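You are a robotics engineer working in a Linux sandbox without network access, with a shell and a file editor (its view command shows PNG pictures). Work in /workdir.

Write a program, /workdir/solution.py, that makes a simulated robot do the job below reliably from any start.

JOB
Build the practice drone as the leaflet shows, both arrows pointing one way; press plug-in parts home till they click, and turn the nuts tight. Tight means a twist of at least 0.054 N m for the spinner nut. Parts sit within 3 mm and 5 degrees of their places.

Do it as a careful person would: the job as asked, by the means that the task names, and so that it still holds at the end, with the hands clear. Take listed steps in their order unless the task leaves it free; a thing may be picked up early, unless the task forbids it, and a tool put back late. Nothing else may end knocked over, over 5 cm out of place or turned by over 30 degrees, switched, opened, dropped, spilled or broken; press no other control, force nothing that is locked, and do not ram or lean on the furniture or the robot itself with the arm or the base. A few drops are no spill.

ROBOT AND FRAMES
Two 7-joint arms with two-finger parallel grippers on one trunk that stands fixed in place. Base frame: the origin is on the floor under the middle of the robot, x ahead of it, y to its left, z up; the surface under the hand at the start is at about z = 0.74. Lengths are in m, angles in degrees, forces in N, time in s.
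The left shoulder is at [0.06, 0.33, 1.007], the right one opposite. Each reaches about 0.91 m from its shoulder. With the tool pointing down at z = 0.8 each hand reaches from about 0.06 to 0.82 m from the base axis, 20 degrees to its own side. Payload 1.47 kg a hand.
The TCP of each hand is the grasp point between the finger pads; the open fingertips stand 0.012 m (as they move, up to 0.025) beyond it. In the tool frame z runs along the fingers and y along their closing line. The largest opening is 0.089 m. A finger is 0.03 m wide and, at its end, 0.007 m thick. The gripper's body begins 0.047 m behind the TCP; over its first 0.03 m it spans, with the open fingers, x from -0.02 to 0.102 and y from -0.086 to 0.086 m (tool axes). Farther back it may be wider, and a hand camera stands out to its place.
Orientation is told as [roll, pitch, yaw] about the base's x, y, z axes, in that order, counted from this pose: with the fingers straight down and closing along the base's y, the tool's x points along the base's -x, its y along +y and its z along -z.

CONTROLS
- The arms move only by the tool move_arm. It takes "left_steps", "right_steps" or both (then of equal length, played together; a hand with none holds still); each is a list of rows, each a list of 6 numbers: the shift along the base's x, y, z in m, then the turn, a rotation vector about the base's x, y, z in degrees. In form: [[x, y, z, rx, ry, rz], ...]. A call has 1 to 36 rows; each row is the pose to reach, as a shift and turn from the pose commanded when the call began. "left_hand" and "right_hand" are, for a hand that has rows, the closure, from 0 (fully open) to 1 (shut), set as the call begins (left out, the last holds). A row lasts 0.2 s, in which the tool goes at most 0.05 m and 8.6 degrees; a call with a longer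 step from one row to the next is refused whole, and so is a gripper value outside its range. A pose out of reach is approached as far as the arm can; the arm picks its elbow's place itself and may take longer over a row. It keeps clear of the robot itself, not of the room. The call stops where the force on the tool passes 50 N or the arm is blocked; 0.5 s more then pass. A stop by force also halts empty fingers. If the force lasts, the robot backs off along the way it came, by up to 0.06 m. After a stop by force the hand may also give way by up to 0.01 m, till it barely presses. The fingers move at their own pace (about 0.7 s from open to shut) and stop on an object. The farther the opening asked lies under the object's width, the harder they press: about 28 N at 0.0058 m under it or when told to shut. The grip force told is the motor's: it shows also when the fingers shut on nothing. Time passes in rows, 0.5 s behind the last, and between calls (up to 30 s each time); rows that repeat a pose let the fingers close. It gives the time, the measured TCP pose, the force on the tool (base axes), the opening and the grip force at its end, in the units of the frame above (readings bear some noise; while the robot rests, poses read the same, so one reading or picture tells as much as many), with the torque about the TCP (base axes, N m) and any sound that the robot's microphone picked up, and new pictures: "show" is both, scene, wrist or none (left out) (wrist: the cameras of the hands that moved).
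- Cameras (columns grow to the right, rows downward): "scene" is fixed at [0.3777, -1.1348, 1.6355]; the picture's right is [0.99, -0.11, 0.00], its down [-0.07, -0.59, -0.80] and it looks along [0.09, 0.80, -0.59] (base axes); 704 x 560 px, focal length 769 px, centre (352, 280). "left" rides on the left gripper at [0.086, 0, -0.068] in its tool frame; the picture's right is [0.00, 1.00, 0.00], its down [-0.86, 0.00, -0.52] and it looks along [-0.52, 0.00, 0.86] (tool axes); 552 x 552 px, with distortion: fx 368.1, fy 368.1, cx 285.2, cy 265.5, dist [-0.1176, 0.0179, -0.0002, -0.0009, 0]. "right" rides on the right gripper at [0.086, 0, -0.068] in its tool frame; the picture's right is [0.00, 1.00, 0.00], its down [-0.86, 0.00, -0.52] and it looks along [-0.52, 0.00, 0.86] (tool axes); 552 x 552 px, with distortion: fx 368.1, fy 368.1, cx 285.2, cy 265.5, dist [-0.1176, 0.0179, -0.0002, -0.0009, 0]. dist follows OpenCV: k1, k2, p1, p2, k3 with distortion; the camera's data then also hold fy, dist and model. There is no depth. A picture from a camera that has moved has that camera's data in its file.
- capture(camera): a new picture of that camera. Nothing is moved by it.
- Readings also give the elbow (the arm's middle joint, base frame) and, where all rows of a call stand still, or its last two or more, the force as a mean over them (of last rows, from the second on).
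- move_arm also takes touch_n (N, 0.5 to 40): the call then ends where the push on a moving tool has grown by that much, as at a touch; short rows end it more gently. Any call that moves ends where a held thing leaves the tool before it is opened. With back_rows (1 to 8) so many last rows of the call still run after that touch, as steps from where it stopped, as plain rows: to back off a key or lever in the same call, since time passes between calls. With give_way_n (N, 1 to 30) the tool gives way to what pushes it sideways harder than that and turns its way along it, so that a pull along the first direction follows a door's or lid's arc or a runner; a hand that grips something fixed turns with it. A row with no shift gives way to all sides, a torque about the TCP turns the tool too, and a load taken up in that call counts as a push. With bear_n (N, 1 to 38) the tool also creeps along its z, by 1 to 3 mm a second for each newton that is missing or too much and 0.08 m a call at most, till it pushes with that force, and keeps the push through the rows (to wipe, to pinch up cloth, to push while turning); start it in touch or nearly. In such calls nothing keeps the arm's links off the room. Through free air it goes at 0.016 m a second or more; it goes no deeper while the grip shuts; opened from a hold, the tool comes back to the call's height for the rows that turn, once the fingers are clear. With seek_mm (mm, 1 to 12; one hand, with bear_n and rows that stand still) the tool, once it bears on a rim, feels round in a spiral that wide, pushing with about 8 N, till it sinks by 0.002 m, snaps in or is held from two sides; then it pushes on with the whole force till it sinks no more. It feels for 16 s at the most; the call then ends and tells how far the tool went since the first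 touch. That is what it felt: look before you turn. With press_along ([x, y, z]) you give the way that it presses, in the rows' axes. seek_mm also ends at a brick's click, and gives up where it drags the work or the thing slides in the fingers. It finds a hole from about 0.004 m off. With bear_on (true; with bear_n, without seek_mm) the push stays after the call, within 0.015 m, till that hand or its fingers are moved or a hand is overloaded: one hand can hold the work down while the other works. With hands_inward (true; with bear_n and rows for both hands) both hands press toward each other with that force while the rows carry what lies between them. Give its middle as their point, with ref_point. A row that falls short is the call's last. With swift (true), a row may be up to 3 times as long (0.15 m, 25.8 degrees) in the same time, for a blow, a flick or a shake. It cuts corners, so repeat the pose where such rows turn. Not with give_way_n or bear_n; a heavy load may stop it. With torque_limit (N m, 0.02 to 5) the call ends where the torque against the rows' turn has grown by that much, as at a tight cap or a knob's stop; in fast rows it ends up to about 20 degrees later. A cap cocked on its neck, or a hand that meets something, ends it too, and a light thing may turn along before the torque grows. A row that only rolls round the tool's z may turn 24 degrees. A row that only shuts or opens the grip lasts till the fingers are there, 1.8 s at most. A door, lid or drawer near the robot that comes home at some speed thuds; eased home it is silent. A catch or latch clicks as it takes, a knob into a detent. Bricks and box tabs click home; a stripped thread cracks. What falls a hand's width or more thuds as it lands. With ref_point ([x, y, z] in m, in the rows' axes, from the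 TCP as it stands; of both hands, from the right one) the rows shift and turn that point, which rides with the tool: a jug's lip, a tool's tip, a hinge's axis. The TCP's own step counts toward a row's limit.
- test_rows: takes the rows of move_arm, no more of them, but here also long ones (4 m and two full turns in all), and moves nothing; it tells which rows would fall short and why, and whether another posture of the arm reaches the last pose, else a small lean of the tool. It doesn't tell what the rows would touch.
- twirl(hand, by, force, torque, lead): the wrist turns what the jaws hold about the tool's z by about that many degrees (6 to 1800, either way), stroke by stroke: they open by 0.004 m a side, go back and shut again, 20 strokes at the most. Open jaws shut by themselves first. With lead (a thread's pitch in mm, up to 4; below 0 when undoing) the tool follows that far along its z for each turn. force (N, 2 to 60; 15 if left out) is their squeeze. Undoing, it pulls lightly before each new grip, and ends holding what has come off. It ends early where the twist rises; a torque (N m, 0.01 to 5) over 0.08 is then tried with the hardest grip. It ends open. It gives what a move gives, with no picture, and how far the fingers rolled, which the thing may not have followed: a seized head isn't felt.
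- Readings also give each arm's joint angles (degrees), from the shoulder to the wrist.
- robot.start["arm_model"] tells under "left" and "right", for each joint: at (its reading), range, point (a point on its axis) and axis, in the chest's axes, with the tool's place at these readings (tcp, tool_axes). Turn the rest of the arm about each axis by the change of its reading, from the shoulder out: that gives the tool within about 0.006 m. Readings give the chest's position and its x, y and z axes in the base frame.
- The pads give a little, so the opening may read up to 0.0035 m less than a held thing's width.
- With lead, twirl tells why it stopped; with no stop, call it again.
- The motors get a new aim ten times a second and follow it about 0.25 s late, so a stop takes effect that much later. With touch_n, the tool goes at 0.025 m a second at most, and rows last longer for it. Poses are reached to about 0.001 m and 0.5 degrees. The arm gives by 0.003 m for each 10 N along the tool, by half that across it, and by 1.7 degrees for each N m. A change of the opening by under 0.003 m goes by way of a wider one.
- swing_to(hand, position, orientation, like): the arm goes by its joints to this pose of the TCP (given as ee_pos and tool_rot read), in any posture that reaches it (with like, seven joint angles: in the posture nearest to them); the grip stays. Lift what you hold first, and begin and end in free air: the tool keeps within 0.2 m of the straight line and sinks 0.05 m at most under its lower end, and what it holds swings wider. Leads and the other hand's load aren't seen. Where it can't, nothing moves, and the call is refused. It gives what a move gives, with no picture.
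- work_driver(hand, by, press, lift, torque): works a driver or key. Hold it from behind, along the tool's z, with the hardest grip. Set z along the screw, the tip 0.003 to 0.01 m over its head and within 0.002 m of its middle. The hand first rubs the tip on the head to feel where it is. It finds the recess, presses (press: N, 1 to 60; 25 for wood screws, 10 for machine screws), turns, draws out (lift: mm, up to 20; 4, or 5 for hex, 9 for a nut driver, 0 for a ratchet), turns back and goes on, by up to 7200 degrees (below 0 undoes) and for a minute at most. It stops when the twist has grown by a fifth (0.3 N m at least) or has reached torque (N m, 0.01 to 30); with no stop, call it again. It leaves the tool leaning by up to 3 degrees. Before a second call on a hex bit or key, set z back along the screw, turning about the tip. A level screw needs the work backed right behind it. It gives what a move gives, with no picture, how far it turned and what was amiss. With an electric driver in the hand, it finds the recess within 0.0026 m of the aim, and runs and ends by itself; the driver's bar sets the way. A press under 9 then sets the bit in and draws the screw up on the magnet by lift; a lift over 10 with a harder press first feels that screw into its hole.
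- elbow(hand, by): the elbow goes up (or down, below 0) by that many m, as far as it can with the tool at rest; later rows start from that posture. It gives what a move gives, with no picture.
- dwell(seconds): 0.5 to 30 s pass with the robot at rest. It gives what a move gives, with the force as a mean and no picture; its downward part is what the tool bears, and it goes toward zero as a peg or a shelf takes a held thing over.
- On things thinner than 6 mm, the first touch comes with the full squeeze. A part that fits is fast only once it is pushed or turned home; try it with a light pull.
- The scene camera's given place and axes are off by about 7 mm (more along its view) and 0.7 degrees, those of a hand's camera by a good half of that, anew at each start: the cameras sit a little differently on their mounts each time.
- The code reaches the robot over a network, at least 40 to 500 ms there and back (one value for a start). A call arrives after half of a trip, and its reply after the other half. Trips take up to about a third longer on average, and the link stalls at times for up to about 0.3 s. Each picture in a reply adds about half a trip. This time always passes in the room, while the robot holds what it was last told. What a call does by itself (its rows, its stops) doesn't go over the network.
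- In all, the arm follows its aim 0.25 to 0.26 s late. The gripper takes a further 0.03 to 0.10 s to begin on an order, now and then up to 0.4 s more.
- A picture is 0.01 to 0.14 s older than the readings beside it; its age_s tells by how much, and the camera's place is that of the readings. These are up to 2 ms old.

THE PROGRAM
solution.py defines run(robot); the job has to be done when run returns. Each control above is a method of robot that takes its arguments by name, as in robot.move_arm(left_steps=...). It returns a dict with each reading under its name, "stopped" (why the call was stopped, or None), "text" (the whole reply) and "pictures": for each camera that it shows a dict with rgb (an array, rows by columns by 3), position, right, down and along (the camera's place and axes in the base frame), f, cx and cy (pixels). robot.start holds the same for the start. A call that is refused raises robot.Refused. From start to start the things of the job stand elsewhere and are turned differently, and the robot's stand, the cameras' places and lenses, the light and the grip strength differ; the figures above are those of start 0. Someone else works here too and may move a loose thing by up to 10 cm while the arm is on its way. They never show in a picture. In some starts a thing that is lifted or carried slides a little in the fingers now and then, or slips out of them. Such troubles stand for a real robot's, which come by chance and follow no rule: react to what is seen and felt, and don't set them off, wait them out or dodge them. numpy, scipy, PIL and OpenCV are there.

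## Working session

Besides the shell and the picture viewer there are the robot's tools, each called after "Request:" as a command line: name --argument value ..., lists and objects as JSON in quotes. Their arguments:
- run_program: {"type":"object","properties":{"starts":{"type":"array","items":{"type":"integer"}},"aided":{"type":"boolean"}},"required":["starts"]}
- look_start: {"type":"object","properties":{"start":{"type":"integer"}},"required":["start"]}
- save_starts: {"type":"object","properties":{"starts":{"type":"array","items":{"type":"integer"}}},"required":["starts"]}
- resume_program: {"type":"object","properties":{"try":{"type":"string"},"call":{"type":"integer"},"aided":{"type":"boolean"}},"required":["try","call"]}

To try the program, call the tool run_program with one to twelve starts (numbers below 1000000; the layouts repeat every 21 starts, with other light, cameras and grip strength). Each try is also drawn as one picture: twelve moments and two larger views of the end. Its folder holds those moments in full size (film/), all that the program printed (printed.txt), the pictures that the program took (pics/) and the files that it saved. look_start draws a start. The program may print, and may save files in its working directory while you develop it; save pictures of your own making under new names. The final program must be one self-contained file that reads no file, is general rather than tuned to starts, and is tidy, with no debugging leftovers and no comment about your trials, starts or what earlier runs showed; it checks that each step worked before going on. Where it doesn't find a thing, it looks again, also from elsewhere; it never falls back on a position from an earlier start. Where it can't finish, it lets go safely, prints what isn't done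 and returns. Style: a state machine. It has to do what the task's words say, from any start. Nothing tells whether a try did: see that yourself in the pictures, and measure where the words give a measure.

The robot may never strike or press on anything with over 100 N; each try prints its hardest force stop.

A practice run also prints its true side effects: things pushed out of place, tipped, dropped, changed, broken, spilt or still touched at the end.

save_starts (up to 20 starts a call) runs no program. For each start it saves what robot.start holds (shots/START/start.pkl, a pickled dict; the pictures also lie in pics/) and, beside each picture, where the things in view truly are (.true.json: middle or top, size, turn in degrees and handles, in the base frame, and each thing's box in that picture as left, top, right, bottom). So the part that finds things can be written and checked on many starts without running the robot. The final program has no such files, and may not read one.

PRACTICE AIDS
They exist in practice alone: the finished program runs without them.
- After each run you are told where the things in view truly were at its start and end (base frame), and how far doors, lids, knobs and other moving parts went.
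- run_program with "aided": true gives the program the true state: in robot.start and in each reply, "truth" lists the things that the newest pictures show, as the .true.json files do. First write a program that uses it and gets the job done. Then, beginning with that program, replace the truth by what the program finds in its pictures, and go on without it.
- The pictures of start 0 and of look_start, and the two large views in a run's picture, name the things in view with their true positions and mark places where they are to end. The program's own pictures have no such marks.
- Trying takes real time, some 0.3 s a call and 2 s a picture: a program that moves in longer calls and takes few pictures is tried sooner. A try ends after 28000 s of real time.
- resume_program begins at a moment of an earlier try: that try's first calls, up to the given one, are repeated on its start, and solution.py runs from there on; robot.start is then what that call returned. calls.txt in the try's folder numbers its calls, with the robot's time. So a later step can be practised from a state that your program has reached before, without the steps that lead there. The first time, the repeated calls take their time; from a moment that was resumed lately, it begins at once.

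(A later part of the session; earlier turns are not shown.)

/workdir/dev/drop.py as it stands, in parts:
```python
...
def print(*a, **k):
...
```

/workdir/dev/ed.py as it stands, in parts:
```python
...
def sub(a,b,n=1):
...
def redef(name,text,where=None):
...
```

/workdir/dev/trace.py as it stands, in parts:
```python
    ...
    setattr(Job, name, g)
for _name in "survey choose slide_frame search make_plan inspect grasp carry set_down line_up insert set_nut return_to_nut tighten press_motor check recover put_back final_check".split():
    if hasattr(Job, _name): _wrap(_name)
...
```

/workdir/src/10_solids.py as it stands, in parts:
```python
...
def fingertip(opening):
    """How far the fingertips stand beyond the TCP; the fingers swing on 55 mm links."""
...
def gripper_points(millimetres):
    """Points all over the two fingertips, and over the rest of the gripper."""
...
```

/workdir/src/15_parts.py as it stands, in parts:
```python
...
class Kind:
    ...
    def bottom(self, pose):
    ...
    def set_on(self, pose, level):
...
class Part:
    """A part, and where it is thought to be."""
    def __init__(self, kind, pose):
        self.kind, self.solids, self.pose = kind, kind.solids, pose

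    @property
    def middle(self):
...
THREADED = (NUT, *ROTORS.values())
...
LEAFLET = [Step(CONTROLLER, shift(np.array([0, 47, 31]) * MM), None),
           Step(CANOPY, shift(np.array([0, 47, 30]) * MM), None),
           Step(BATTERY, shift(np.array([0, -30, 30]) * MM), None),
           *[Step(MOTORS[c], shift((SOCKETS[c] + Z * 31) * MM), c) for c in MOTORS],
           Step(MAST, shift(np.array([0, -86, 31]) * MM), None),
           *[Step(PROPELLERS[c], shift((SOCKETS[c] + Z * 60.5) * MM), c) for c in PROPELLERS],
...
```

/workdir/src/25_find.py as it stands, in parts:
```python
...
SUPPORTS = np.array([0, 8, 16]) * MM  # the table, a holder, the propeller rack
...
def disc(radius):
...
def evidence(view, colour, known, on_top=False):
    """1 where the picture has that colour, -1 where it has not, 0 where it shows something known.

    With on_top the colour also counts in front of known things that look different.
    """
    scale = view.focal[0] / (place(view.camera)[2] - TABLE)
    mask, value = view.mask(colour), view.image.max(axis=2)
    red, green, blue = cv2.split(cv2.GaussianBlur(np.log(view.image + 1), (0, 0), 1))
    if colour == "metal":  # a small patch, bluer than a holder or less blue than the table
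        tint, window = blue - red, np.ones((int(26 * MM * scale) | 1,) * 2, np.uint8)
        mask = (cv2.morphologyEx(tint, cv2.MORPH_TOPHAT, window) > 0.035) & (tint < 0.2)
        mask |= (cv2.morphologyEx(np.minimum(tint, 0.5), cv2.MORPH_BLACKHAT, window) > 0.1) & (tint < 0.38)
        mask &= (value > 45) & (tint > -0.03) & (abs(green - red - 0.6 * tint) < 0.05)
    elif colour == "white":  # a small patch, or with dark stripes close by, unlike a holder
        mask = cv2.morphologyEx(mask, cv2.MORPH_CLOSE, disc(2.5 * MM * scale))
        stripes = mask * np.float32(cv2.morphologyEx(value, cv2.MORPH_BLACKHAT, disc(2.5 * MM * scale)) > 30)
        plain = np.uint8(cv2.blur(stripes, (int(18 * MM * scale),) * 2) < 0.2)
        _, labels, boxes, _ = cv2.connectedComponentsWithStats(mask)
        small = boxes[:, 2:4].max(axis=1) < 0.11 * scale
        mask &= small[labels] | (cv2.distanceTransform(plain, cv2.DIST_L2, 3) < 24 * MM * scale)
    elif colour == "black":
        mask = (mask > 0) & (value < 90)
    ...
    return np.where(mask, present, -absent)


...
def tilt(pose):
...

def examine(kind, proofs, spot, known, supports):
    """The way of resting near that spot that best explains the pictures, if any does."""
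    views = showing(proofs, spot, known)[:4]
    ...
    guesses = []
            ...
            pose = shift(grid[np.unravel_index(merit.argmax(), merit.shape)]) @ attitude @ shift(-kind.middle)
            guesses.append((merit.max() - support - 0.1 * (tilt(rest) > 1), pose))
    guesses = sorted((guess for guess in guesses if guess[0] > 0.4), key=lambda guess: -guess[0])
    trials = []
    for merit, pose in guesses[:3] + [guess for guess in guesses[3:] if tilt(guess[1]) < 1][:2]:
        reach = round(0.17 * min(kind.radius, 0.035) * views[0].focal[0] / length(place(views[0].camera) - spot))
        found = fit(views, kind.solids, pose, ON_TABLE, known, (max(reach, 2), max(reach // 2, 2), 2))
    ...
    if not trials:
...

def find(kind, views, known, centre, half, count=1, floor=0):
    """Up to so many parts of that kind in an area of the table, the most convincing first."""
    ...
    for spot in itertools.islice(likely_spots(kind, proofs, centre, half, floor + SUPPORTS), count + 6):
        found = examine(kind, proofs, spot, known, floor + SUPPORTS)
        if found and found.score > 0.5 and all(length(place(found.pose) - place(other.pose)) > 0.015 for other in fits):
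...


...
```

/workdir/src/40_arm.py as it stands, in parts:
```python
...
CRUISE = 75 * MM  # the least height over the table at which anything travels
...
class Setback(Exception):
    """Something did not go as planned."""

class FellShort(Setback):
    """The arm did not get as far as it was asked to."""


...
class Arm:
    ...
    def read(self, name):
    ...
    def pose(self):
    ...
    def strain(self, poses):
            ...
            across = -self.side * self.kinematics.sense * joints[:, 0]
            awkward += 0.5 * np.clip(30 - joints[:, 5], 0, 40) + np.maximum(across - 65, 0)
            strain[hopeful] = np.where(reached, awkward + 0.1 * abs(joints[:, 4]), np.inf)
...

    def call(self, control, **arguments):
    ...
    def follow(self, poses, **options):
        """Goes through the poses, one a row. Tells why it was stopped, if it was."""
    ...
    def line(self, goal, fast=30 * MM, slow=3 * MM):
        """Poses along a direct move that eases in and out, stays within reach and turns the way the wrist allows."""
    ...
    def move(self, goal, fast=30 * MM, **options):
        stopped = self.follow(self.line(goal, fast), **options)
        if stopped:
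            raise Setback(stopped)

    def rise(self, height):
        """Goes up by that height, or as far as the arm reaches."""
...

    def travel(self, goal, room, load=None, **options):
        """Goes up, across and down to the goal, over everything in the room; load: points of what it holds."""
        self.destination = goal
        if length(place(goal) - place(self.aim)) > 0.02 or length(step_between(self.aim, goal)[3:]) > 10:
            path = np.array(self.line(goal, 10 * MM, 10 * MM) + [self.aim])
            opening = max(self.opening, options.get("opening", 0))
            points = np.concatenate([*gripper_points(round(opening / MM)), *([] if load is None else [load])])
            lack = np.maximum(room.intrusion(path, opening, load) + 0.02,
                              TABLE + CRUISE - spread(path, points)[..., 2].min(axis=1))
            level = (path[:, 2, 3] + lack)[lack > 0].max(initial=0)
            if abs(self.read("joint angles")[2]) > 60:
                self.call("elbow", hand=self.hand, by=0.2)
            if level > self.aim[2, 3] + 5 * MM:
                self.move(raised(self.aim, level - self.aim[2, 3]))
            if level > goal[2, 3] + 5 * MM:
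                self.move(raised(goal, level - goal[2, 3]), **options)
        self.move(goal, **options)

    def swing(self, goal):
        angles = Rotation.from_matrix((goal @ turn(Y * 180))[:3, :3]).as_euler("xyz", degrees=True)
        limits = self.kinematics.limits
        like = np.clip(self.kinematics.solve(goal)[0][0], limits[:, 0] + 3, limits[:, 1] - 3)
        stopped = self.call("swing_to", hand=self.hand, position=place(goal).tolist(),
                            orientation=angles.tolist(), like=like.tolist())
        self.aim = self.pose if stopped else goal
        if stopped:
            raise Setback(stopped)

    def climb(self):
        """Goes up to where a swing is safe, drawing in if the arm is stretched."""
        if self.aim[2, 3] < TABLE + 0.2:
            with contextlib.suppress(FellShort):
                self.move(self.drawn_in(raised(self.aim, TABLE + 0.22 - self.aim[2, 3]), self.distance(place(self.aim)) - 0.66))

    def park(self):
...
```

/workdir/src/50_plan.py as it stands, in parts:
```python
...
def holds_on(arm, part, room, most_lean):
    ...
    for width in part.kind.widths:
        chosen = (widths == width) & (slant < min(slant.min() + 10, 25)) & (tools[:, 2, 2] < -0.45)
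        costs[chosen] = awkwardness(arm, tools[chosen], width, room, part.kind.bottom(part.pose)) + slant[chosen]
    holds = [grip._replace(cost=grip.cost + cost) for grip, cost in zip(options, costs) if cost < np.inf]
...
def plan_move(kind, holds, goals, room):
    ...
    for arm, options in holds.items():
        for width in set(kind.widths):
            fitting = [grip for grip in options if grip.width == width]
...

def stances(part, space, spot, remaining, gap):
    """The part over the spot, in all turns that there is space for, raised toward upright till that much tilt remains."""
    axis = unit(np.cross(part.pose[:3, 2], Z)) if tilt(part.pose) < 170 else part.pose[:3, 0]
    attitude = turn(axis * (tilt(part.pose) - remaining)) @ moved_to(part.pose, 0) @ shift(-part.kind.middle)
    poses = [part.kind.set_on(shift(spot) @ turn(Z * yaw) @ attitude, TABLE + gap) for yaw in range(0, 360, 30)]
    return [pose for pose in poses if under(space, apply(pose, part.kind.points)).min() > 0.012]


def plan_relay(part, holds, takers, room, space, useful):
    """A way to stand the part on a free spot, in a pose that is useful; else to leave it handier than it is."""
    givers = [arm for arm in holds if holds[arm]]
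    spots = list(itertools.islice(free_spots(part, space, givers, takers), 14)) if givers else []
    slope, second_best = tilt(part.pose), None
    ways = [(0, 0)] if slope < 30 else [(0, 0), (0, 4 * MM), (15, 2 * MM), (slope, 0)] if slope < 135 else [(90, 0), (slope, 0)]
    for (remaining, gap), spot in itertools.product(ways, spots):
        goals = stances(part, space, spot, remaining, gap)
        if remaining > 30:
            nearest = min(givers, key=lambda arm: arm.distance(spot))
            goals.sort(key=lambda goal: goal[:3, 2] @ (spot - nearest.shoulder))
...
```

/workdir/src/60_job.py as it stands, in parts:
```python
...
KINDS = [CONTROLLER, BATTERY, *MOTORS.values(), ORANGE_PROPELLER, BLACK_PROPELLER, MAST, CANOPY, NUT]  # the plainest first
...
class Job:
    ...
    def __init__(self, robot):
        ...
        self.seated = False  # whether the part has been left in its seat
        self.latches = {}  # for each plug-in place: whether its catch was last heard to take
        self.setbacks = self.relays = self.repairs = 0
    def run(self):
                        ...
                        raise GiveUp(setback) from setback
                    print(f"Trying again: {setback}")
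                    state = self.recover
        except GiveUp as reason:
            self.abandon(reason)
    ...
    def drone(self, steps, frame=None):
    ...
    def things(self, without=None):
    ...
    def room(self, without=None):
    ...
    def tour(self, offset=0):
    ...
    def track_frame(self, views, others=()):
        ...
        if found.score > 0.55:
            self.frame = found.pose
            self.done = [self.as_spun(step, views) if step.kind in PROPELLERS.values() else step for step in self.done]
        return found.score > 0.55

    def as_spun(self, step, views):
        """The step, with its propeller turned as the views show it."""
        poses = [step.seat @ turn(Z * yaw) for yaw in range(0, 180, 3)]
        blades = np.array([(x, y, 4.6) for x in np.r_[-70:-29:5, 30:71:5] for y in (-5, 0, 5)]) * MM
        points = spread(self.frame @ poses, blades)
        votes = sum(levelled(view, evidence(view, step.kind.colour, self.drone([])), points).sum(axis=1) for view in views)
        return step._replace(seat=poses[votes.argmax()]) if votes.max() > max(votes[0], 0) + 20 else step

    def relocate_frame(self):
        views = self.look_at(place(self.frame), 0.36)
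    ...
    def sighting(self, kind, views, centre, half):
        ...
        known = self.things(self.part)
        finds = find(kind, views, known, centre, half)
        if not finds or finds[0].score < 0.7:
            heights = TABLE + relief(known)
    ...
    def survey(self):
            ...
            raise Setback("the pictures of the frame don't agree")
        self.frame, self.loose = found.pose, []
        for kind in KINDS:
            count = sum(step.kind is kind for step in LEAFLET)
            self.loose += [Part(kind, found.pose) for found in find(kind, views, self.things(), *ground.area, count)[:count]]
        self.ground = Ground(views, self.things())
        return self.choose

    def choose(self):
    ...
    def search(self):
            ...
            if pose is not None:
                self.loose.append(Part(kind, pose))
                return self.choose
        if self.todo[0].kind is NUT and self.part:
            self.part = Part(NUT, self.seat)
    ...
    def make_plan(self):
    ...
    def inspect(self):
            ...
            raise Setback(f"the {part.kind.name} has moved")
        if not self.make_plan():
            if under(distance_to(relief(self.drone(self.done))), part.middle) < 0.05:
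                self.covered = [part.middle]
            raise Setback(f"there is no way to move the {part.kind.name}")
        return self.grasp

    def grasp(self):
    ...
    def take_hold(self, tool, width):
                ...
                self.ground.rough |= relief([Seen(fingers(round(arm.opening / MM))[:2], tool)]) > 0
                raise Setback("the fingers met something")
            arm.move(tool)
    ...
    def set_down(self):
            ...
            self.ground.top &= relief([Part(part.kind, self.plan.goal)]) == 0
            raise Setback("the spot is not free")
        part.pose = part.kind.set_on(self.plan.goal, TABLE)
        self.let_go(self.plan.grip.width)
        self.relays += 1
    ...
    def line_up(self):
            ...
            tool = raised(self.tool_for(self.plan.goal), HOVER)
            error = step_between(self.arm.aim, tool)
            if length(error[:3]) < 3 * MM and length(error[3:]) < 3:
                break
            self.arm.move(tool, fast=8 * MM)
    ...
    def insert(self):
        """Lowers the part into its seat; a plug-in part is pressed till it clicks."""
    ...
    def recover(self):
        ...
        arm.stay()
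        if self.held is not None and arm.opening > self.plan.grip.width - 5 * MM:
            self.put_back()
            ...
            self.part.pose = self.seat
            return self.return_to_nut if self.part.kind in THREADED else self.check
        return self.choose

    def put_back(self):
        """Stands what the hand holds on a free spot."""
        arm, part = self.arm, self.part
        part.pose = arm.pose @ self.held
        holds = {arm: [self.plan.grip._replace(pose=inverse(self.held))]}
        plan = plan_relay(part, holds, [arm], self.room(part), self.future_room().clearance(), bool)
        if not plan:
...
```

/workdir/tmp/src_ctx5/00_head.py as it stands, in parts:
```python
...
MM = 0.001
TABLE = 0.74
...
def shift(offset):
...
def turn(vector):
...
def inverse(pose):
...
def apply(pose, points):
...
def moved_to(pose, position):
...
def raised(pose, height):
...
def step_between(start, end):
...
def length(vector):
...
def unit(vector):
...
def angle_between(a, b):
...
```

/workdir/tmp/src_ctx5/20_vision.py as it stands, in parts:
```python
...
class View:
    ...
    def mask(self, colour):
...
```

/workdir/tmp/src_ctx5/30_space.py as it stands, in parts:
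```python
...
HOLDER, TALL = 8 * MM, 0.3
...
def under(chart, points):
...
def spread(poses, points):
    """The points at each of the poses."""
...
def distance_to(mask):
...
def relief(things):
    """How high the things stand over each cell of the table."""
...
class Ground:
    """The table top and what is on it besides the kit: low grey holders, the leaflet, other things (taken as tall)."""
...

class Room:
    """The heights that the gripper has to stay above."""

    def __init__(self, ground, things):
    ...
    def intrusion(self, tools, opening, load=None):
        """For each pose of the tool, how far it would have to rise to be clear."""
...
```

```bash
cd /workdir; cat > tmp/e.py <<'E'
import sys; sys.path.insert(0,'dev')
from ed import *
redef("travel",'''
    def travel(self, goal, room, load=None, **options):
        """Goes up, across and down to the goal, over everything in the room; load: points of what it holds."""
        self.destination = goal
        opening = max(self.opening, options.get("opening", 0))
        points = np.concatenate([*gripper_points(round(opening / MM)), *([] if load is None else [load])])
        if not self.is_at(goal, 0.02, 10):
            path = np.array(self.line(goal, 10 * MM, 10 * MM) + [self.aim])
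            lack = np.maximum(room.intrusion(path, opening, load) + 0.02,
                              TABLE + CRUISE - spread(path, points)[..., 2].min(axis=1))
            level = (path[:, 2, 3] + lack)[lack > 0].max(initial=0)
            if abs(self.read("joint angles")[2]) > 60:
                self.call("elbow", hand=self.hand, by=0.2)
            if level > self.aim[2, 3] + 5 * MM:
                self.move(raised(self.aim, level - self.aim[2, 3]))
            self.cross(raised(goal, level - goal[2, 3]) if level > goal[2, 3] + 5 * MM else goal, **options)
        if apply(goal, points)[:, 2].min() < TABLE + CRUISE - 0.01:
            options.update(touch_n=8, fast=4 * MM)
        if not self.is_at(goal, 0.1 * MM, 0.1) or abs(options.get("opening", self.opening) - self.opening) > 2 * MM:
            self.move(goal, **options)

    def cross(self, goal, **options):
        """Moves through free air: by rows, or else, where the wrist flips over on the way, by the joints."""
        with contextlib.suppress(FellShort):
            self.move(goal, **options)
            if abs(self.read("joint angles")[4]) < 110:
                return
        self.rise(0.08)
        self.swing(raised(goal, 0.08))

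    def is_at(self, goal, distance, angle):
        step = step_between(self.aim, goal)
        return length(step[:3]) < distance and length(step[3:]) < angle
''')
sub('''            error = step_between(self.arm.aim, tool)
            if length(error[:3]) < 3 * MM and length(error[3:]) < 3:
''','''            if self.arm.is_at(tool, 3 * MM, 3):
''')
sub("awkward += 0.5 * np.clip(30 - joints[:, 5], 0, 40)","awkward += np.clip(30 - joints[:, 5], 0, 30)")
# grips and stances
sub("(slant < min(slant.min() + 10, 25))","(slant < 25)")
sub("part.kind.bottom(part.pose)) + slant[chosen]","part.kind.bottom(part.pose)) + 2 * slant[chosen]")
sub("for width in set(kind.widths):","for width in {grip.width for grip in options}:")
redef("stances",'''
def stances(part, space, spot, remaining, gap):
    """The part over the spot, in all turns that there is space for, raised toward upright till that much tilt remains."""
    up, slope = part.pose[:3, 2], tilt(part.pose)
    if 135 < slope != remaining:
        attitudes = [turn(Y * remaining) @ turn(Z * roll) for roll in range(0, 360, 90)]
    else:
        attitudes = [turn(unit(np.cross(up, Z)) * (slope - remaining)) @ moved_to(part.pose, 0)]
    poses = [part.kind.set_on(shift(spot) @ turn(Z * yaw) @ attitude @ shift(-part.kind.middle), TABLE + gap)
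             for yaw in range(0, 360, 30) for attitude in attitudes]
    return [pose for pose in poses if under(space, apply(pose, part.kind.points)).min() > 0.012]
''')
sub("[(90, 0), (slope, 0)]","[(90, 0), (90, 3 * MM), (slope, 0)]")
sub("        if remaining > 30:\n","        if remaining == slope > 30:\n")
# finding
sub('''        _, labels, boxes, _ = cv2.connectedComponentsWithStats(mask)
        small = boxes[:, 2:4].max(axis=1) < 0.11 * scale
        mask &= small[labels] | (cv2.distanceTransform(plain, cv2.DIST_L2, 3) < 24 * MM * scale)
''','''        pale = cv2.morphologyEx(view.mask("grey"), cv2.MORPH_CLOSE, disc(2.5 * MM * scale))
        rims = [rim for layer in (mask, pale) for rim in cv2.findContours(layer, cv2.RETR_LIST, cv2.CHAIN_APPROX_SIMPLE)[0]
                if max(cv2.boundingRect(rim)[2:]) < 0.11 * scale and cv2.contourArea(rim, True) < 0]
        mask &= cv2.distanceTransform(plain, cv2.DIST_L2, 3) < 24 * MM * scale
        for rim in rims:
            cv2.fillPoly(mask, [rim], 1)
''')
sub("def examine(kind, proofs, spot, known, supports):","def examine(kind, proofs, spot, known, supports, axis):")
sub('''"""The way of resting near that spot that best explains the pictures, if any does."""''','''"""The way of resting near that spot that best explains the pictures, if any does; axis: where the part should point."""''')
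sub("guesses.append((merit.max() - support - 0.1 * (tilt(rest) > 1), pose))","guesses.append((merit.max() - support - 0.1 * (angle_between(pose[:3, 2], axis) > 20), pose, id(rest)))")
sub('''    for merit, pose in guesses[:3] + [guess for guess in guesses[3:] if tilt(guess[1]) < 1][:2]:
''','''    for rank, (merit, pose, rest) in enumerate(guesses):
        rivals = [other for _, other, its_rest in guesses[:rank] if its_rest == rest and other[:3, 2] @ pose[:3, 2] > 0]
        if rank > 2 and len(rivals) > 2 * (tilt(pose) < 1):
            continue
''')
sub("def find(kind, views, known, centre, half, count=1, floor=0):","def find(kind, views, known, centre, half, count=1, floor=0, axis=Z):")
sub("examine(kind, proofs, spot, known, floor + SUPPORTS)","examine(kind, proofs, spot, known, floor + SUPPORTS, axis)")
sub("        finds = find(kind, views, known, centre, half)\n","        finds = find(kind, views, known, centre, half, axis=self.part.axis if self.part else Z)\n")
sub('''        self.kind, self.solids, self.pose = kind, kind.solids, pose
''','''        self.kind, self.solids, self.pose = kind, kind.solids, pose
        self.axis = Z  # where it pointed when it was last set down
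''')
sub('''        part.pose = part.kind.set_on(self.plan.goal, TABLE)
''','''        part.pose, part.axis = part.kind.set_on(self.plan.goal, TABLE), self.plan.goal[:3, 2]
''')
# neighbours, stock, dangling
sub('''        if not self.make_plan():
            if under(distance_to(relief(self.drone(self.done))), part.middle) < 0.05:
                self.covered = [part.middle]
            raise Setback(f"there is no way to move the {part.kind.name}")
        return self.grasp
''','''        return self.grasp if self.make_plan() else self.make_room

    def make_room(self):
        """Has the nearest thing moved away from a part that can't be gripped."""
        part = self.part
        gaps = distance_to(relief([part]))
        near = [(gaps[relief([other]) > 0].min(), other) for other in self.loose if other is not part and self.cleared.count(other) < 2]
        gap, other = min(near + [(gaps[relief(self.drone(self.done)) > 0].min(), None)], key=lambda pair: pair[0])
        if gap < 0.04 and other:
            self.keep_clear.append(part)
            self.part, self.errand = other, "aside"
            self.cleared.append(other)
            return self.inspect
        self.covered = [part.middle] if gap < 0.04 else []
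        raise Setback(f"there is no way to move the {part.kind.name}")
''')
sub('''        self.frame, self.loose = found.pose, []
        for kind in KINDS:
            count = sum(step.kind is kind for step in LEAFLET)
            self.loose += [Part(kind, found.pose) for found in find(kind, views, self.things(), *ground.area, count)[:count]]
        self.ground = Ground(views, self.things())
        return self.choose
''','''        self.frame = found.pose
        self.take_stock(views, ground.area)
        self.ground = Ground(views, self.things())
        return self.choose

    def take_stock(self, views, area):
        """Finds all the parts that are still to be fitted."""
        self.loose = []
        for kind in KINDS:
            count = sum(step.kind is kind for step in self.todo)
            if count:
                self.loose += [Part(kind, found.pose) for found in find(kind, views, self.things(), *area, count)[:count]]
''')
sub('''            return self.return_to_nut if self.part.kind in THREADED else self.check
''','''            return self.return_to_nut if self.part.kind in THREADED else self.check
        if self.bumped:
            self.bumped = False
            self.take_stock(self.tour(), self.ground.area)
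''')
sub('''                    print(f"Trying again: {setback}")
''','''                    print(f"Trying again: {setback}")
                    self.bumped |= isinstance(setback, Bump)
''')
sub('''        self.latches = {}  #''','''        self.bumped = False  # whether something was met where nothing was known
        self.latches = {}  #''')
sub('''class FellShort(Setback):''','''class Bump(Setback):
    """The hand met something that was not known to be there."""


class FellShort(Setback):''')
sub('raise Setback("the fingers met something")','raise Bump("the fingers met something")')
sub('raise Setback("the spot is not free")','raise Bump("the spot is not free")')
sub('''        stopped = self.follow(self.line(goal, fast), **options)
        if stopped:
            raise Setback(stopped)''','''        stopped = self.follow(self.line(goal, fast), **options)
        if stopped:
            raise Bump(stopped) if "force" in stopped else Setback(stopped)''')
sub("if self.held is not None and arm.opening > self.plan.grip.width - 5 * MM:","if self.held is not None and arm.opening > 2 * MM:")
sub('''        holds = {arm: [self.plan.grip._replace(pose=inverse(self.held))]}
''','''        if arm.opening < self.plan.grip.width - 5 * MM:  # it has slid down and hangs by its thin top
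            tips = apply(arm.pose, Z * fingertip(arm.opening))
            part.pose = raised(part.pose, tips[2] + 8 * MM - apply(part.pose, part.kind.points)[:, 2].max())
            self.held = inverse(arm.pose) @ part.pose
        holds = {arm: [self.plan.grip._replace(pose=inverse(self.held), width=arm.opening)]}
''')
sub('''                self.loose.append(Part(kind, pose))
''','''                self.loose.append(Part(kind, pose))
                self.ground.explain(self.loose[-1])
''')
sub('''

class Room:''','''
    def explain(self, part):
        """Drops the unknown thing that has turned out to be this part."""
        self.heights[(self.heights == np.float32(TALL)) & (distance_to(relief([part])) < 0.03)] = 0


class Room:''')
sub("survey choose slide_frame search make_plan","survey choose slide_frame search make_room make_plan")
E
python tmp/e.py; cat dev/u1.py | head -30; cat dev/mem.py; grep -l "true" dev/*.py | tr '\n' ' '
```

```text
from lib import *
def stream(run):
    f=open(f'/workdir/runs/{run}/views.pkl','rb')
    while True:
        try: yield pickle.load(f)
        except EOFError: return
if __name__=='__main__':
    run=sys.argv[1];lo,hi=int(sys.argv[2]),int(sys.argv[3]);pat=sys.argv[4]
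    for d in stream(run):
        if lo<=d['n']<=hi:
            t=d['truth']
            items=t if isinstance(t,list) else t
            print(d['n'],[x for x in items if re.search(pat,str(x))][:6] if isinstance(t,list) else str(t)[:600])
from u1 import *
from u3 import load
import resource
rss('start')
L={h:Lens() for h in HANDS};views=[]
for d in stream(sys.argv[1]):
    if len(views)==28: break
    p=dict(d['pic']);p['rgb']=cv2.imdecode(p['rgb'],1);views.append(View(p,L[d['hand']],d['opening']))
for h in HANDS: L[h].balance([v for v in views[:18] if v.lens is L[h]])
rss('views');frame=find_frame(views[:18]);rss('frame');g=Ground(views[:18],[Part(FRAME,frame)]);rss('ground');Room(g,[])
f=calibrate(views,frame);rss('cal');things=[Part(FRAME,f.pose)];out=[]
for kind in KINDS:
    c=sum(s.kind is kind for s in LEAFLET);r=find(kind,views,things,*g.area,c)[:c];things+=[Part(kind,x.pose) for x in r];out+=[(kind.name[:6],round(x.score,2),*(place(x.pose)*1e3).round(1)) for x in r]
rss('find');Ground(views,things);rss('ground')
print('\n',f.score,place(f.pose),' '.join(','.join(map(str,o)) for o in out))
dev/base0.py dev/c1.py dev/e10.py dev/e6.py dev/e7.py dev/e8.py dev/e9.py 
```

```bash
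cd /workdir && ls && wc -l src/*.py && cat dev/build.sh && ls dev && ls runs | tail -20
```

```text
__pycache__
dev
pics
runs
shots
solution.py
src
start0
tmp
  101 src/00_head.py
   98 src/10_solids.py
  122 src/15_parts.py
  212 src/20_vision.py
  221 src/25_find.py
  119 src/30_space.py
  263 src/40_arm.py
  203 src/50_plan.py
  623 src/60_job.py
 1962 total
#!/bin/bash
# build.sh [stop_after] [state file]
cd /workdir; cat src/*.py dev/trace.py > solution.py
echo "_STOP_AFTER = ${1:-99}" >> solution.py
if [ -n "$2" ]; then echo "_RESUME = '$(base64 -w0 $2)'" >> solution.py; else echo "_RESUME = None" >> solution.py; fi
python -m py_compile solution.py
a.py
base0.py
build.sh
c1.py
c2.py
crop.py
drop.py
dry.py
e1.py
e10.py
e2.py
e3.py
e4.py
e5.py
e6.py
e7.py
e8.py
e9.py
ed.py
f1.py
f2.py
lib.py
mem.py
mont.py
nut.sh
pic.py
pops.py
q.py
s1.py
shapes.py
t1.py
t2.py
t3.py
trace.py
u1.py
u2.py
u3.py
u4.py
u5.py
u6.py
v0.py
v1.py
v2.py
v3.py
v4.py
v5.py
v6.py
why.sh
x1.py
x2.py
x3.py
xr.sh
021_start21
021_start33
022_start40
022_start41
023_start25
023_start26
023_start27
023_start31
023_start34
023_start35
023_start39
023_start40
024_start21
024_start22
024_start24
024_start28
024_start29
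024_start32
024_start33
024_start41
```

```bash
cd /workdir && cat src/60_job.py | head -520
```

```text
# ---------------------------------------------------------------- the job

SURVEY = [(0.42, 0.60, 0.34, 0, 31), (0.70, 0.52, 0.42, 0, 31), (0.72, 0.31, 0.42, 0, 31), (0.46, 0.45, 0.34, 0, 31),
          (0.47, 0.29, 0.34, 0, 31), (0.42, 0.11, 0.34, 0, 45), (0.70, 0.10, 0.42, 0, 31),
          (0.58, 0.18, 0.42, -90, -5), (0.58, 0.45, 0.42, -90, -5)]  # x, y, distance, heading, lean, for the left hand
KINDS = [CONTROLLER, BATTERY, *MOTORS.values(), ORANGE_PROPELLER, BLACK_PROPELLER, MAST, CANOPY, NUT]  # the plainest first
HOVER = 32 * MM
MOST_SETBACKS = MOST_RELAYS = 12  # in one step of the leaflet
MOST_REPAIRS = 3  # after the last step


class GiveUp(Exception):
    """The job can't be finished."""


class Job:
    """The state machine. Each state is a method that returns the next one."""

    def __init__(self, robot):
        self.sounds = []
        self.arms = [Arm(robot, hand, self.sounds) for hand in HANDS]
        self.arm = self.arms[1]
        self.frame = self.ground = None
        self.todo, self.done, self.loose = list(LEAFLET), [], []
        self.part = self.plan = self.view = None
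        self.errand = "fit"  # or "aside": what is to happen to self.part
        self.keep_clear = []  # what a part that is put aside has to stay away from
        self.cleared = []  # the parts that were to be put aside, once for each try
        self.covered = []  # points on the table that the drone is to be slid away from
        self.direct = False  # whether the plan ends at the seat
        self.held = None  # the pose of the part in the tool's frame
        self.seated = False  # whether the part has been left in its seat
        self.bumped = False  # whether something was met where nothing was known
        self.latches = {}  # for each plug-in place: whether its catch was last heard to take
        self.setbacks = self.relays = self.repairs = 0

    def run(self):
        state = self.survey
        try:
            while state:
                try:
                    state = state()
                except (Setback, ValueError, IndexError, cv2.error) as setback:  # the latter: pictures that make no sense
                    self.setbacks += 1
                    if self.setbacks > MOST_SETBACKS:
                        raise GiveUp(setback) from setback
                    print(f"Trying again: {setback}")
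                    self.bumped |= isinstance(setback, Bump)
                    state = self.recover
        except GiveUp as reason:
            self.abandon(reason)

    # ---- what is where

    @property
    def seat(self):
        return self.frame @ self.todo[0].seat

    def drone(self, steps, frame=None):
        frame = self.frame if frame is None else frame
        return [Part(FRAME, frame)] + [Part(step.kind, frame @ step.seat) for step in steps]

    def finished(self, frame):
        """The space that the whole drone will take."""
        sweeps = [Seen(SWEEP, frame @ step.seat) for step in LEAFLET if step.kind in PROPELLERS.values()]
        return self.drone(LEAFLET, frame) + sweeps

    def things(self, without=None):
        return self.drone(self.done) + [part for part in self.loose if part is not without]

    def room(self, without=None):
        return Room(self.ground, self.things(without))

    def latched(self):
        """Whether the catch at this step's place holds, by the last sound heard there."""
        where = self.todo[0].arm or self.todo[0].kind
        if self.sounds:
            self.latches[where] = self.sounds[-1] != "pop"
            self.sounds.clear()
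        return self.latches.get(where, False)

    def use(self, arm):
        """Only one arm is over the table at a time."""
        if arm is not self.arm:
            self.arm.park()
            self.arm = arm

    def tour(self, offset=0):
        views = []
        for arm in sorted(self.arms, key=lambda arm: arm is self.arm):
            self.use(arm)
            arm.climb()
            arm.stay(opening=OPEN)
            for x, y, distance, heading, lean in SURVEY:
                arm.swing(aimed_at(np.array([x, (y + offset) * arm.side, TABLE]), distance, heading * arm.side, lean))
                views.append(arm.look())
        return views

    def look_at(self, target, distance, arm=None):
        self.use(arm or min(self.arms, key=lambda arm: arm.distance(target) - 0.1 * (arm is self.arm)))
        room, views = self.room(), []
        for pose in viewpoints(self.arm, target, distance, room, self.things(self.part))[::-1]:
            with contextlib.suppress(FellShort):
                self.arm.travel(pose, room, opening=OPEN)
            views.append(self.arm.look())
        if not views:
            raise Setback("there is no place to look from")
        return views

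    def track_frame(self, views, others=()):
        """Corrects the frame's pose by these views; tells whether they show it where it was."""
        hiding = [*self.things(self.part)[1:], *others]
        found = fit(views, FRAME.solids, self.frame, ON_TABLE * [[1], [1], [0.01]], hiding, (14, 7, 3, 2))
        if found.score > 0.55:
            self.frame = found.pose
            self.done = [self.as_spun(step, views) if step.kind in PROPELLERS.values() else step for step in self.done]
        return found.score > 0.55

    def as_spun(self, step, views):
        """The step, with its propeller turned as the views show it."""
        poses = [step.seat @ turn(Z * yaw) for yaw in range(0, 180, 3)]
        blades = np.array([(x, y, 4.6) for x in np.r_[-70:-29:5, 30:71:5] for y in (-5, 0, 5)]) * MM
        points = spread(self.frame @ poses, blades)
        votes = sum(levelled(view, evidence(view, step.kind.colour, self.drone([])), points).sum(axis=1) for view in views)
        return step._replace(seat=poses[votes.argmax()]) if votes.max() > max(votes[0], 0) + 20 else step

    def relocate_frame(self):
        views = self.look_at(place(self.frame), 0.36)
        if not self.track_frame(views):
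            self.frame = next((pose for pose in map(find_frame, self.wider(views)) if pose is not None), self.frame)
            if not self.track_frame(self.look_at(place(self.frame), 0.36)):
                raise Setback("the frame is not where it was")

    def sighting(self, kind, views, centre, half):
        """Where these views show the part at hand, on the table or else on the drone; None if they don't."""
        known = self.things(self.part)
        finds = find(kind, views, known, centre, half, axis=self.part.axis if self.part else Z)
        if not finds or finds[0].score < 0.7:
            heights = TABLE + relief(known)
            finds += [found for floor in FLOORS for found in find(kind, views, known, centre, half, floor=floor)
                      if under(heights, apply(found.pose, kind.points)).max() > kind.bottom(found.pose) - 8 * MM]
        best = max(finds, key=lambda found: found.score, default=None)
        return best.pose if best and best.score > 0.55 else None

    def wider(self, views):
        yield views
        yield self.tour(0.02 * (self.setbacks % 3 - 1))

    # ---- states: getting ready

    def survey(self):
        views = self.tour(-0.02 * self.setbacks)
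        for arm in self.arms:
            arm.lens.balance([view for view in views if view.lens is arm.lens])
        frame = find_frame(views)
        if frame is None:
            raise Setback("the frame is not in sight")
        ground = Ground(views, [Part(FRAME, frame)])
        room = Room(ground, [])
        for arm in sorted(self.arms, key=lambda arm: arm is not self.arm):
            self.use(arm)
            for heading, height in (-110, 0.21), (-60, 0.13), (0, 0.21), (60, 0.13), (110, 0.21):
                pose = tool_pose(place(frame) + Z * height, arm.azimuth(place(frame)) + heading)
                while arm.distance(place(pose)) > 0.4 and (arm.strain(pose)[0] == np.inf or room.intrusion(pose, OPEN)[0] > -0.04):
                    pose = arm.drawn_in(pose, 0.02)
                arm.swing(pose)
                views.append(arm.look())
        found = calibrate(views, frame)
        if found.score < 0.6:
            raise Setback("the pictures of the frame don't agree")
        self.frame = found.pose
        self.take_stock(views, ground.area)
        self.ground = Ground(views, self.things())
        return self.choose

    def take_stock(self, views, area):
        """Finds all the parts that are still to be fitted."""
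        self.loose = []
        for kind in KINDS:
            count = sum(step.kind is kind for step in self.todo)
            if count:
                self.loose += [Part(kind, found.pose) for found in find(kind, views, self.things(), *area, count)[:count]]

    def choose(self):
        """Decides what to handle next: the frame, a part that is in the way, or the next part of the leaflet."""
        self.part, self.seated = None, False
        if not self.todo:
            return self.final_check
        kind = self.todo[0].kind
        spare = 8 * MM if any(step.arm for step in self.done) else 0
        motors_due = self.todo[0].arm and overreach(self.arms, self.frame).min(axis=1).max() > spare
        if self.covered or motors_due or min(arm.distance(place(self.seat)) for arm in self.arms) > UPRIGHT_REACH + 0.01:
            return self.slide_frame
        self.keep_clear = self.finished(self.frame)
        if self.todo[0].arm:
            self.part = next(filter(self.would_be_hemmed_in, self.loose), None)
        self.errand = "aside" if self.part else "fit"
        if self.part:
            self.cleared.append(self.part)
        else:
            self.part = self.handiest(kind)
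        return self.inspect if self.part else self.search

    def would_be_hemmed_in(self, part):
        """Whether the next step (for a nut: any later one) would leave little room to pick this part up."""
        step = self.todo[0]
        if part.kind is step.kind or length(part.middle - place(self.seat)) > 0.2 or self.cleared.count(part) > 1:
            return False
        coming = self.finished(self.frame) if part.kind is NUT else self.drone([step])
        return not handy(self.arms, part, Room(self.ground, self.things(part) + coming))

    def handiest(self, kind):
        """Of the loose parts of this kind, the one that leaves the best pairing with the seats; after setbacks, another."""
        parts = [part for part in self.loose if part.kind is kind]
        sides = [(self.frame @ step.seat)[1, 3] for step in self.todo if step.kind is kind]
        parts.sort(key=lambda part: part.pose[1, 3])
        return parts[(sorted(sides).index(sides[0]) + self.setbacks // 4) % len(parts)] if parts else None

    def slide_frame(self):
        """Slides the frame over the table, to bring its sockets into reach or to get at something under it."""
        covered, self.covered = self.covered, []
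        goal, blocking = plan_slide(self.arms, self.drone(self.done), self.ground, self.loose, covered)
        if blocking:
            step = step_between(self.frame, goal)
            self.keep_clear = self.finished(goal) + [Part(FRAME, nudged(self.frame, step * k / 8)) for k in range(8)]
            self.part, self.errand = blocking[0], "aside"
            return self.inspect
        self.relocate_frame()
        options = []
        for arm, grip in itertools.product(self.arms, frame_grips()):
            cost = grip.cost
            for frame in self.frame, goal:
                room = Room(self.ground, self.drone([step for step in self.done if step.kind is not BATTERY], frame)[1:] + self.loose)
                cost += awkwardness(arm, frame @ grip.pose, grip.width, room, TABLE)[0]
            options.append(Plan(cost, arm, grip, goal))
        cost, arm, grip, _ = min(options, key=lambda plan: plan.cost)
        if cost == np.inf:
            raise Setback("the frame can't be gripped")
        self.use(arm)
        arm.travel(raised(self.frame @ grip.pose, CLEAR), self.room(), opening=grip.width + SLACK)
        if not self.track_frame([arm.look()]):
            raise Setback("the frame has moved")
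        self.take_hold(self.frame @ grip.pose, grip.width)
        arm.move(goal @ grip.pose, fast=6 * MM)
        self.frame = goal
        self.let_go(grip.width)
        self.relocate_frame()
        return self.choose

    # ---- states: picking a part up

    def search(self):
        """Looks for the part round its last place, then over the whole table; failing that, on its shaft or under the drone."""
        kind = self.part.kind if self.part else self.todo[0].kind
        near = self.look_at(self.part.middle if self.part else place(self.frame), 0.36)
        if self.part:
            self.loose.remove(self.part)
        for views in self.wider(near):
            self.track_frame(views)
            pose = self.sighting(kind, views, *self.ground.area)
            if pose is not None:
                self.loose.append(Part(kind, pose))
                self.ground.explain(self.loose[-1])
                return self.choose
        if self.todo[0].kind is NUT and self.part:
            self.part = Part(NUT, self.seat)
            return self.return_to_nut
        if self.setbacks % 4 == 3:
            self.covered = list(apply(self.frame, np.linspace(-Y, Y, 5) * 0.08))
        raise Setback(f"the {kind.name} is not in sight")

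    def future_room(self):
        """The room without the part at hand, and with all that it has to keep clear of."""
        return Room(self.ground, self.things(self.part) + self.keep_clear)

    def make_plan(self):
        part, room, future = self.part, self.room(self.part), self.future_room()
        fitting = self.errand == "fit"

        def useful(moved):
            return plan_fitting(self.arms, moved, self.seat, room) if fitting else handy(self.arms, moved, future)

        self.plan = fitting and useful(part)
        self.direct = bool(self.plan)
        if not self.direct:
            holds = {arm: holds_on(arm, part, room, 180) for arm in self.arms}
            takers = [arm for arm in self.arms if fitting and arm.distance(place(self.seat)) < UPRIGHT_REACH + 0.02]
            for arms in filter(None, (takers, self.arms)):
                self.plan = self.plan or plan_relay(part, holds, arms, room, future.clearance(), useful)
        return self.plan

    def inspect(self):
        """Measures the part from close by and plans its move."""
        part, plan = self.part, self.make_plan()
        views = self.look_at(part.middle, 0.17 + part.kind.radius / 2, plan.arm if plan else None)
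        if length(part.middle - place(self.frame)) < 0.22:
            self.track_frame(views)
        pose = self.sighting(part.kind, views, part.middle, 0.04 + part.kind.radius)
        if pose is None:
            return self.search
        before, part.pose = part.middle, pose
        if length(part.middle - before) > 0.03:
            raise Setback(f"the {part.kind.name} has moved")
        return self.grasp if self.make_plan() else self.make_room

    def make_room(self):
        """Has the nearest thing moved away from a part that can't be gripped."""
        part = self.part
        gaps = distance_to(relief([part]))
        near = [(gaps[relief([other]) > 0].min(), other) for other in self.loose if other is not part and self.cleared.count(other) < 2]
        gap, other = min(near + [(gaps[relief(self.drone(self.done)) > 0].min(), None)], key=lambda pair: pair[0])
        if gap < 0.04 and other:
            self.keep_clear.append(part)
            self.part, self.errand = other, "aside"
            self.cleared.append(other)
            return self.inspect
        self.covered = [part.middle] if gap < 0.04 else []
        raise Setback(f"there is no way to move the {part.kind.name}")

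    def grasp(self):
        part, (_, arm, grip, _) = self.part, self.plan
        others = self.things(part)
        self.use(arm)
        tool = part.pose @ grip.pose
        above = apply(part.pose, part.kind.points)[:, 2].max() - apply(tool, gripper_points(round(grip.width / MM))[0])[:, 2].min()
        arm.travel(raised(tool, above + 0.015), self.room(), opening=grip.width + SLACK)
        found = fit([arm.look()], part.solids, part.pose, ON_TABLE * [[1], [1], [0.01]], others, (6, 3, 2))
        if found.score < 0.4 or length(place(found.pose) - place(part.pose)) > 4 * MM:
            raise Setback(f"the {part.kind.name} has moved")
        self.take_hold(tool, grip.width)
        view = arm.look()
        pose = view.tool @ inverse(grip.pose)
        found = fit([view], part.solids, raised(pose, part.pose[2, 3] - pose[2, 3]), ON_TABLE * [[1], [1], [0.1]], others, (8, 4, 2))
        self.held = inverse(view.tool) @ found.pose
        arm.rise(HOVER)
        return self.carry

    def take_hold(self, tool, width):
        arm = self.arm
        arm.move(raised(tool, arm.aim[2, 3] - tool[2, 3]))
        if arm.creep(tool, 5, pace=3 * MM):
            if arm.pose[2, 3] > tool[2, 3] + 2 * MM:
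                self.ground.rough |= relief([Seen(fingers(round(arm.opening / MM))[:2], tool)]) > 0
                raise Bump("the fingers met something")
            arm.move(tool)
        self.close_on(width)

    def close_on(self, width):
        self.arm.stay(4, opening=0)
        if not -4.5 * MM < self.arm.opening - width < 3 * MM:
            raise Setback("the fingers did not close on the part")

    def let_go(self, width):
        self.held = None
        self.arm.stay(3, opening=width + SLACK * 0.7)
        self.arm.rise(CLEAR)

    # ---- states: putting it in its place

    def track_held(self):
        """Takes a picture, and notes it if the part has shifted in the fingers."""
        view = self.arm.look()
        if self.arm.opening < self.plan.grip.width - 5 * MM:
            raise Setback(f"the {self.part.kind.name} has slipped out")
        pose, across = view.tool @ self.held, view.tool[:3, 1]
        sink, slide, pivot = np.r_[Z * 5 * MM, 0, 0, 0], np.r_[np.cross(across, Z) * MM, 0, 0, 0], np.r_[0, 0, 0, across * 3]
        best = fit([view], self.part.solids, pose, ON_TABLE * 0.001, reaches=(2,))
        for freedom in [sink], [sink, slide, pivot]:
            moved = fit([view], self.part.solids, pose, np.array(freedom), reaches=(24, 12, 6, 3, 2))
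            best = moved if moved.score > max(best.score + 0.25, 0.6) else best
        self.held = inverse(view.tool) @ best.pose
        self.part.pose = view.tool @ self.held
        return view

    def tool_for(self, pose):
        """The aim that brings the held part to that pose."""
        kind = self.part.kind
        if not kind.period:
            pose = pose @ turn(Z * bearing((inverse(pose) @ self.part.pose)[:3, 0]))
        return pose @ inverse(self.held)

    def carry(self):
        arm, goal = self.arm, self.plan.goal
        self.track_held()
        arm.travel(raised(goal, HOVER) @ self.plan.grip.pose, self.room(self.part), apply(self.held, self.part.kind.points), fast=20 * MM)
        return self.line_up if self.direct else self.set_down

    def set_down(self):
        arm, part = self.arm, self.part
        self.track_held()
        tool = self.tool_for(self.plan.goal)
        if not arm.creep(raised(tool, 6 * MM), 2.5, pace=4 * MM):
            arm.creep(raised(tool, -0.5 * MM), 2.5, pace=MM)
        if arm.pose[2, 3] > tool[2, 3] + 12 * MM:
            self.ground.top &= relief([Part(part.kind, self.plan.goal)]) == 0
            raise Bump("the spot is not free")
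        part.pose, part.axis = part.kind.set_on(self.plan.goal, TABLE), self.plan.goal[:3, 2]
        self.let_go(self.plan.grip.width)
        self.relays += 1
        if self.relays > MOST_RELAYS:
            raise GiveUp(f"the {part.kind.name} can't be brought to its place")
        return self.choose

    def line_up(self):
        """Brings the part right over its seat, as the camera sees both."""
        on_frame = inverse(self.frame) @ self.plan.goal
        for _ in range(3):
            if not self.track_frame([self.track_held()], [self.part]):
                raise Setback("the frame is not where it was")
            self.plan = self.plan._replace(goal=self.frame @ on_frame)
            tool = raised(self.tool_for(self.plan.goal), HOVER)
            if self.arm.is_at(tool, 3 * MM, 3):
                break
            self.arm.move(tool, fast=8 * MM)
        grip = self.plan.grip
        shifted = length(place(self.held @ grip.pose)) > 3 * MM
        if shifted and self.room(self.part).intrusion(raised(tool, -HOVER), grip.width)[0] > 2 * MM:
            raise Setback(f"the {self.part.kind.name} has shifted in the fingers")
        return self.set_nut if self.part.kind is NUT else self.insert

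    def insert(self):
        """Lowers the part into its seat; a plug-in part is pressed till it clicks."""
        arm, kind = self.arm, self.part.kind
        tool = self.tool_for(self.plan.goal)
        clicks = kind not in (*PROPELLERS.values(), *THREADED)

        def home():
            return self.latched() if clicks else arm.pose[2, 3] < tool[2, 3] + 2 * MM

        arm.move(raised(tool, 21 * MM), fast=4 * MM)
        arm.creep(raised(tool, -3 * MM if clicks else -0.5 * MM), 7 if clicks else 3)
        if not home():
            arm.press(12, seek_mm=3)
        if not home():
            arm.press(12, [np.r_[0, 0, 0, Z * 6 * np.sin(k * np.pi / 16)] for k in range(33)])
        if not home():
            arm.rise(HOVER)
            raise Setback(f"the {kind.name} did not go home")
        self.held, self.seated = None, True
        arm.move(arm.pose)
        if kind in THREADED:
            return self.tighten
        self.let_go(self.plan.grip.width)
        return self.check

    def set_nut(self):
        """Lowers the nut till the tip of the shaft is well inside it."""
        arm, tool = self.arm, self.tool_for(self.plan.goal)

        def perched():
            return arm.pose[2, 3] > tool[2, 3] + 5.5 * MM

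        arm.move(raised(tool, 14 * MM), fast=4 * MM)
        arm.creep(raised(tool, 3 * MM), 3, pace=MM)
        for width in 2, 3:
            if perched():
                arm.press(8, seek_mm=width)
        if perched():
            arm.rise(HOVER)
            raise Setback("the nut did not go onto its shaft")
        self.held, self.seated = None, True
        return self.tighten

    def return_to_nut(self):
        """Takes hold of the nut, if it is on its shaft."""
        self.seated = False
        self.plan = plan_fitting(self.arms, self.part, self.seat, self.room(self.part))
        if not self.plan:
            raise Setback("the nut is out of reach")
        _, arm, grip, goal = self.plan
        self.use(arm)
        arm.travel(raised(goal @ grip.pose, CLEAR), self.room(), opening=grip.width + SLACK)
        self.track_frame([arm.look()])
        self.take_hold(raised(moved_to(goal, place(self.seat)) @ grip.pose, 3 * MM), grip.width)
        self.seated = True
        return self.tighten

    def straddle_nut(self):
        """Opens the fingers round the nut and sets them upright, just over the propeller."""
        arm = self.arm
        arm.stay(3, opening=NUT.widths[0] + 8 * MM)
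        height = (self.seat @ self.plan.grip.pose)[2, 3] + 2 * MM
        arm.move(tool_pose([*arm.aim[:2, 3], height], bearing(arm.aim[:3, 0])))

    def tighten(self):
        """Turns the nut to the torque, with a light squeeze while the thread catches. An early stop is tried twice."""
        turned, stops = 0, 0
        for _ in range(10):
            rolled, tight = self.arm.twirl(900, squeeze=12 if turned < 500 and not stops else 20)
            turned, stops = turned + rolled, stops + 1 if tight else 0
            if self.arm.opening < NUT.widths[0] - 5 * MM:
                self.seated = False
                raise Setback("the nut has left its shaft")
            self.straddle_nut()
            if stops > 1 or tight and turned > 1500:
                return self.press_motor
        raise Setback("the nut does not get tight")

    def press_motor(self):
        """The nut may have drawn the motor out of its catch: turns it back into line, and presses it home beside the nut."""
        arm = self.arm
        self.close_on(NUT.widths[0])
        if not self.latched():
            arm.move(nudged(arm.aim, np.r_[0, 0, 0, Z * (3.5, 2, 5)[self.setbacks % 3]]))
        arm.stay(3, opening=NUT.widths[0] + 4 * MM)
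        arm.press(10)
        if not self.latched():
            arm.press(16)
        arm.rise(CLEAR)
        if not self.latched():
            raise Setback("the motor did not click home again")
        return self.check

    def seen_at_seat(self, step, views):
        """Whether the views show the step's part in its place."""
        if not self.track_frame(views, self.drone([step])[1:]):
            return False
        step = next((other for other in self.done if title(other) == title(step)), step)
        seat = self.frame @ step.seat
        others = self.drone([other for other in self.done if other is not step])
```

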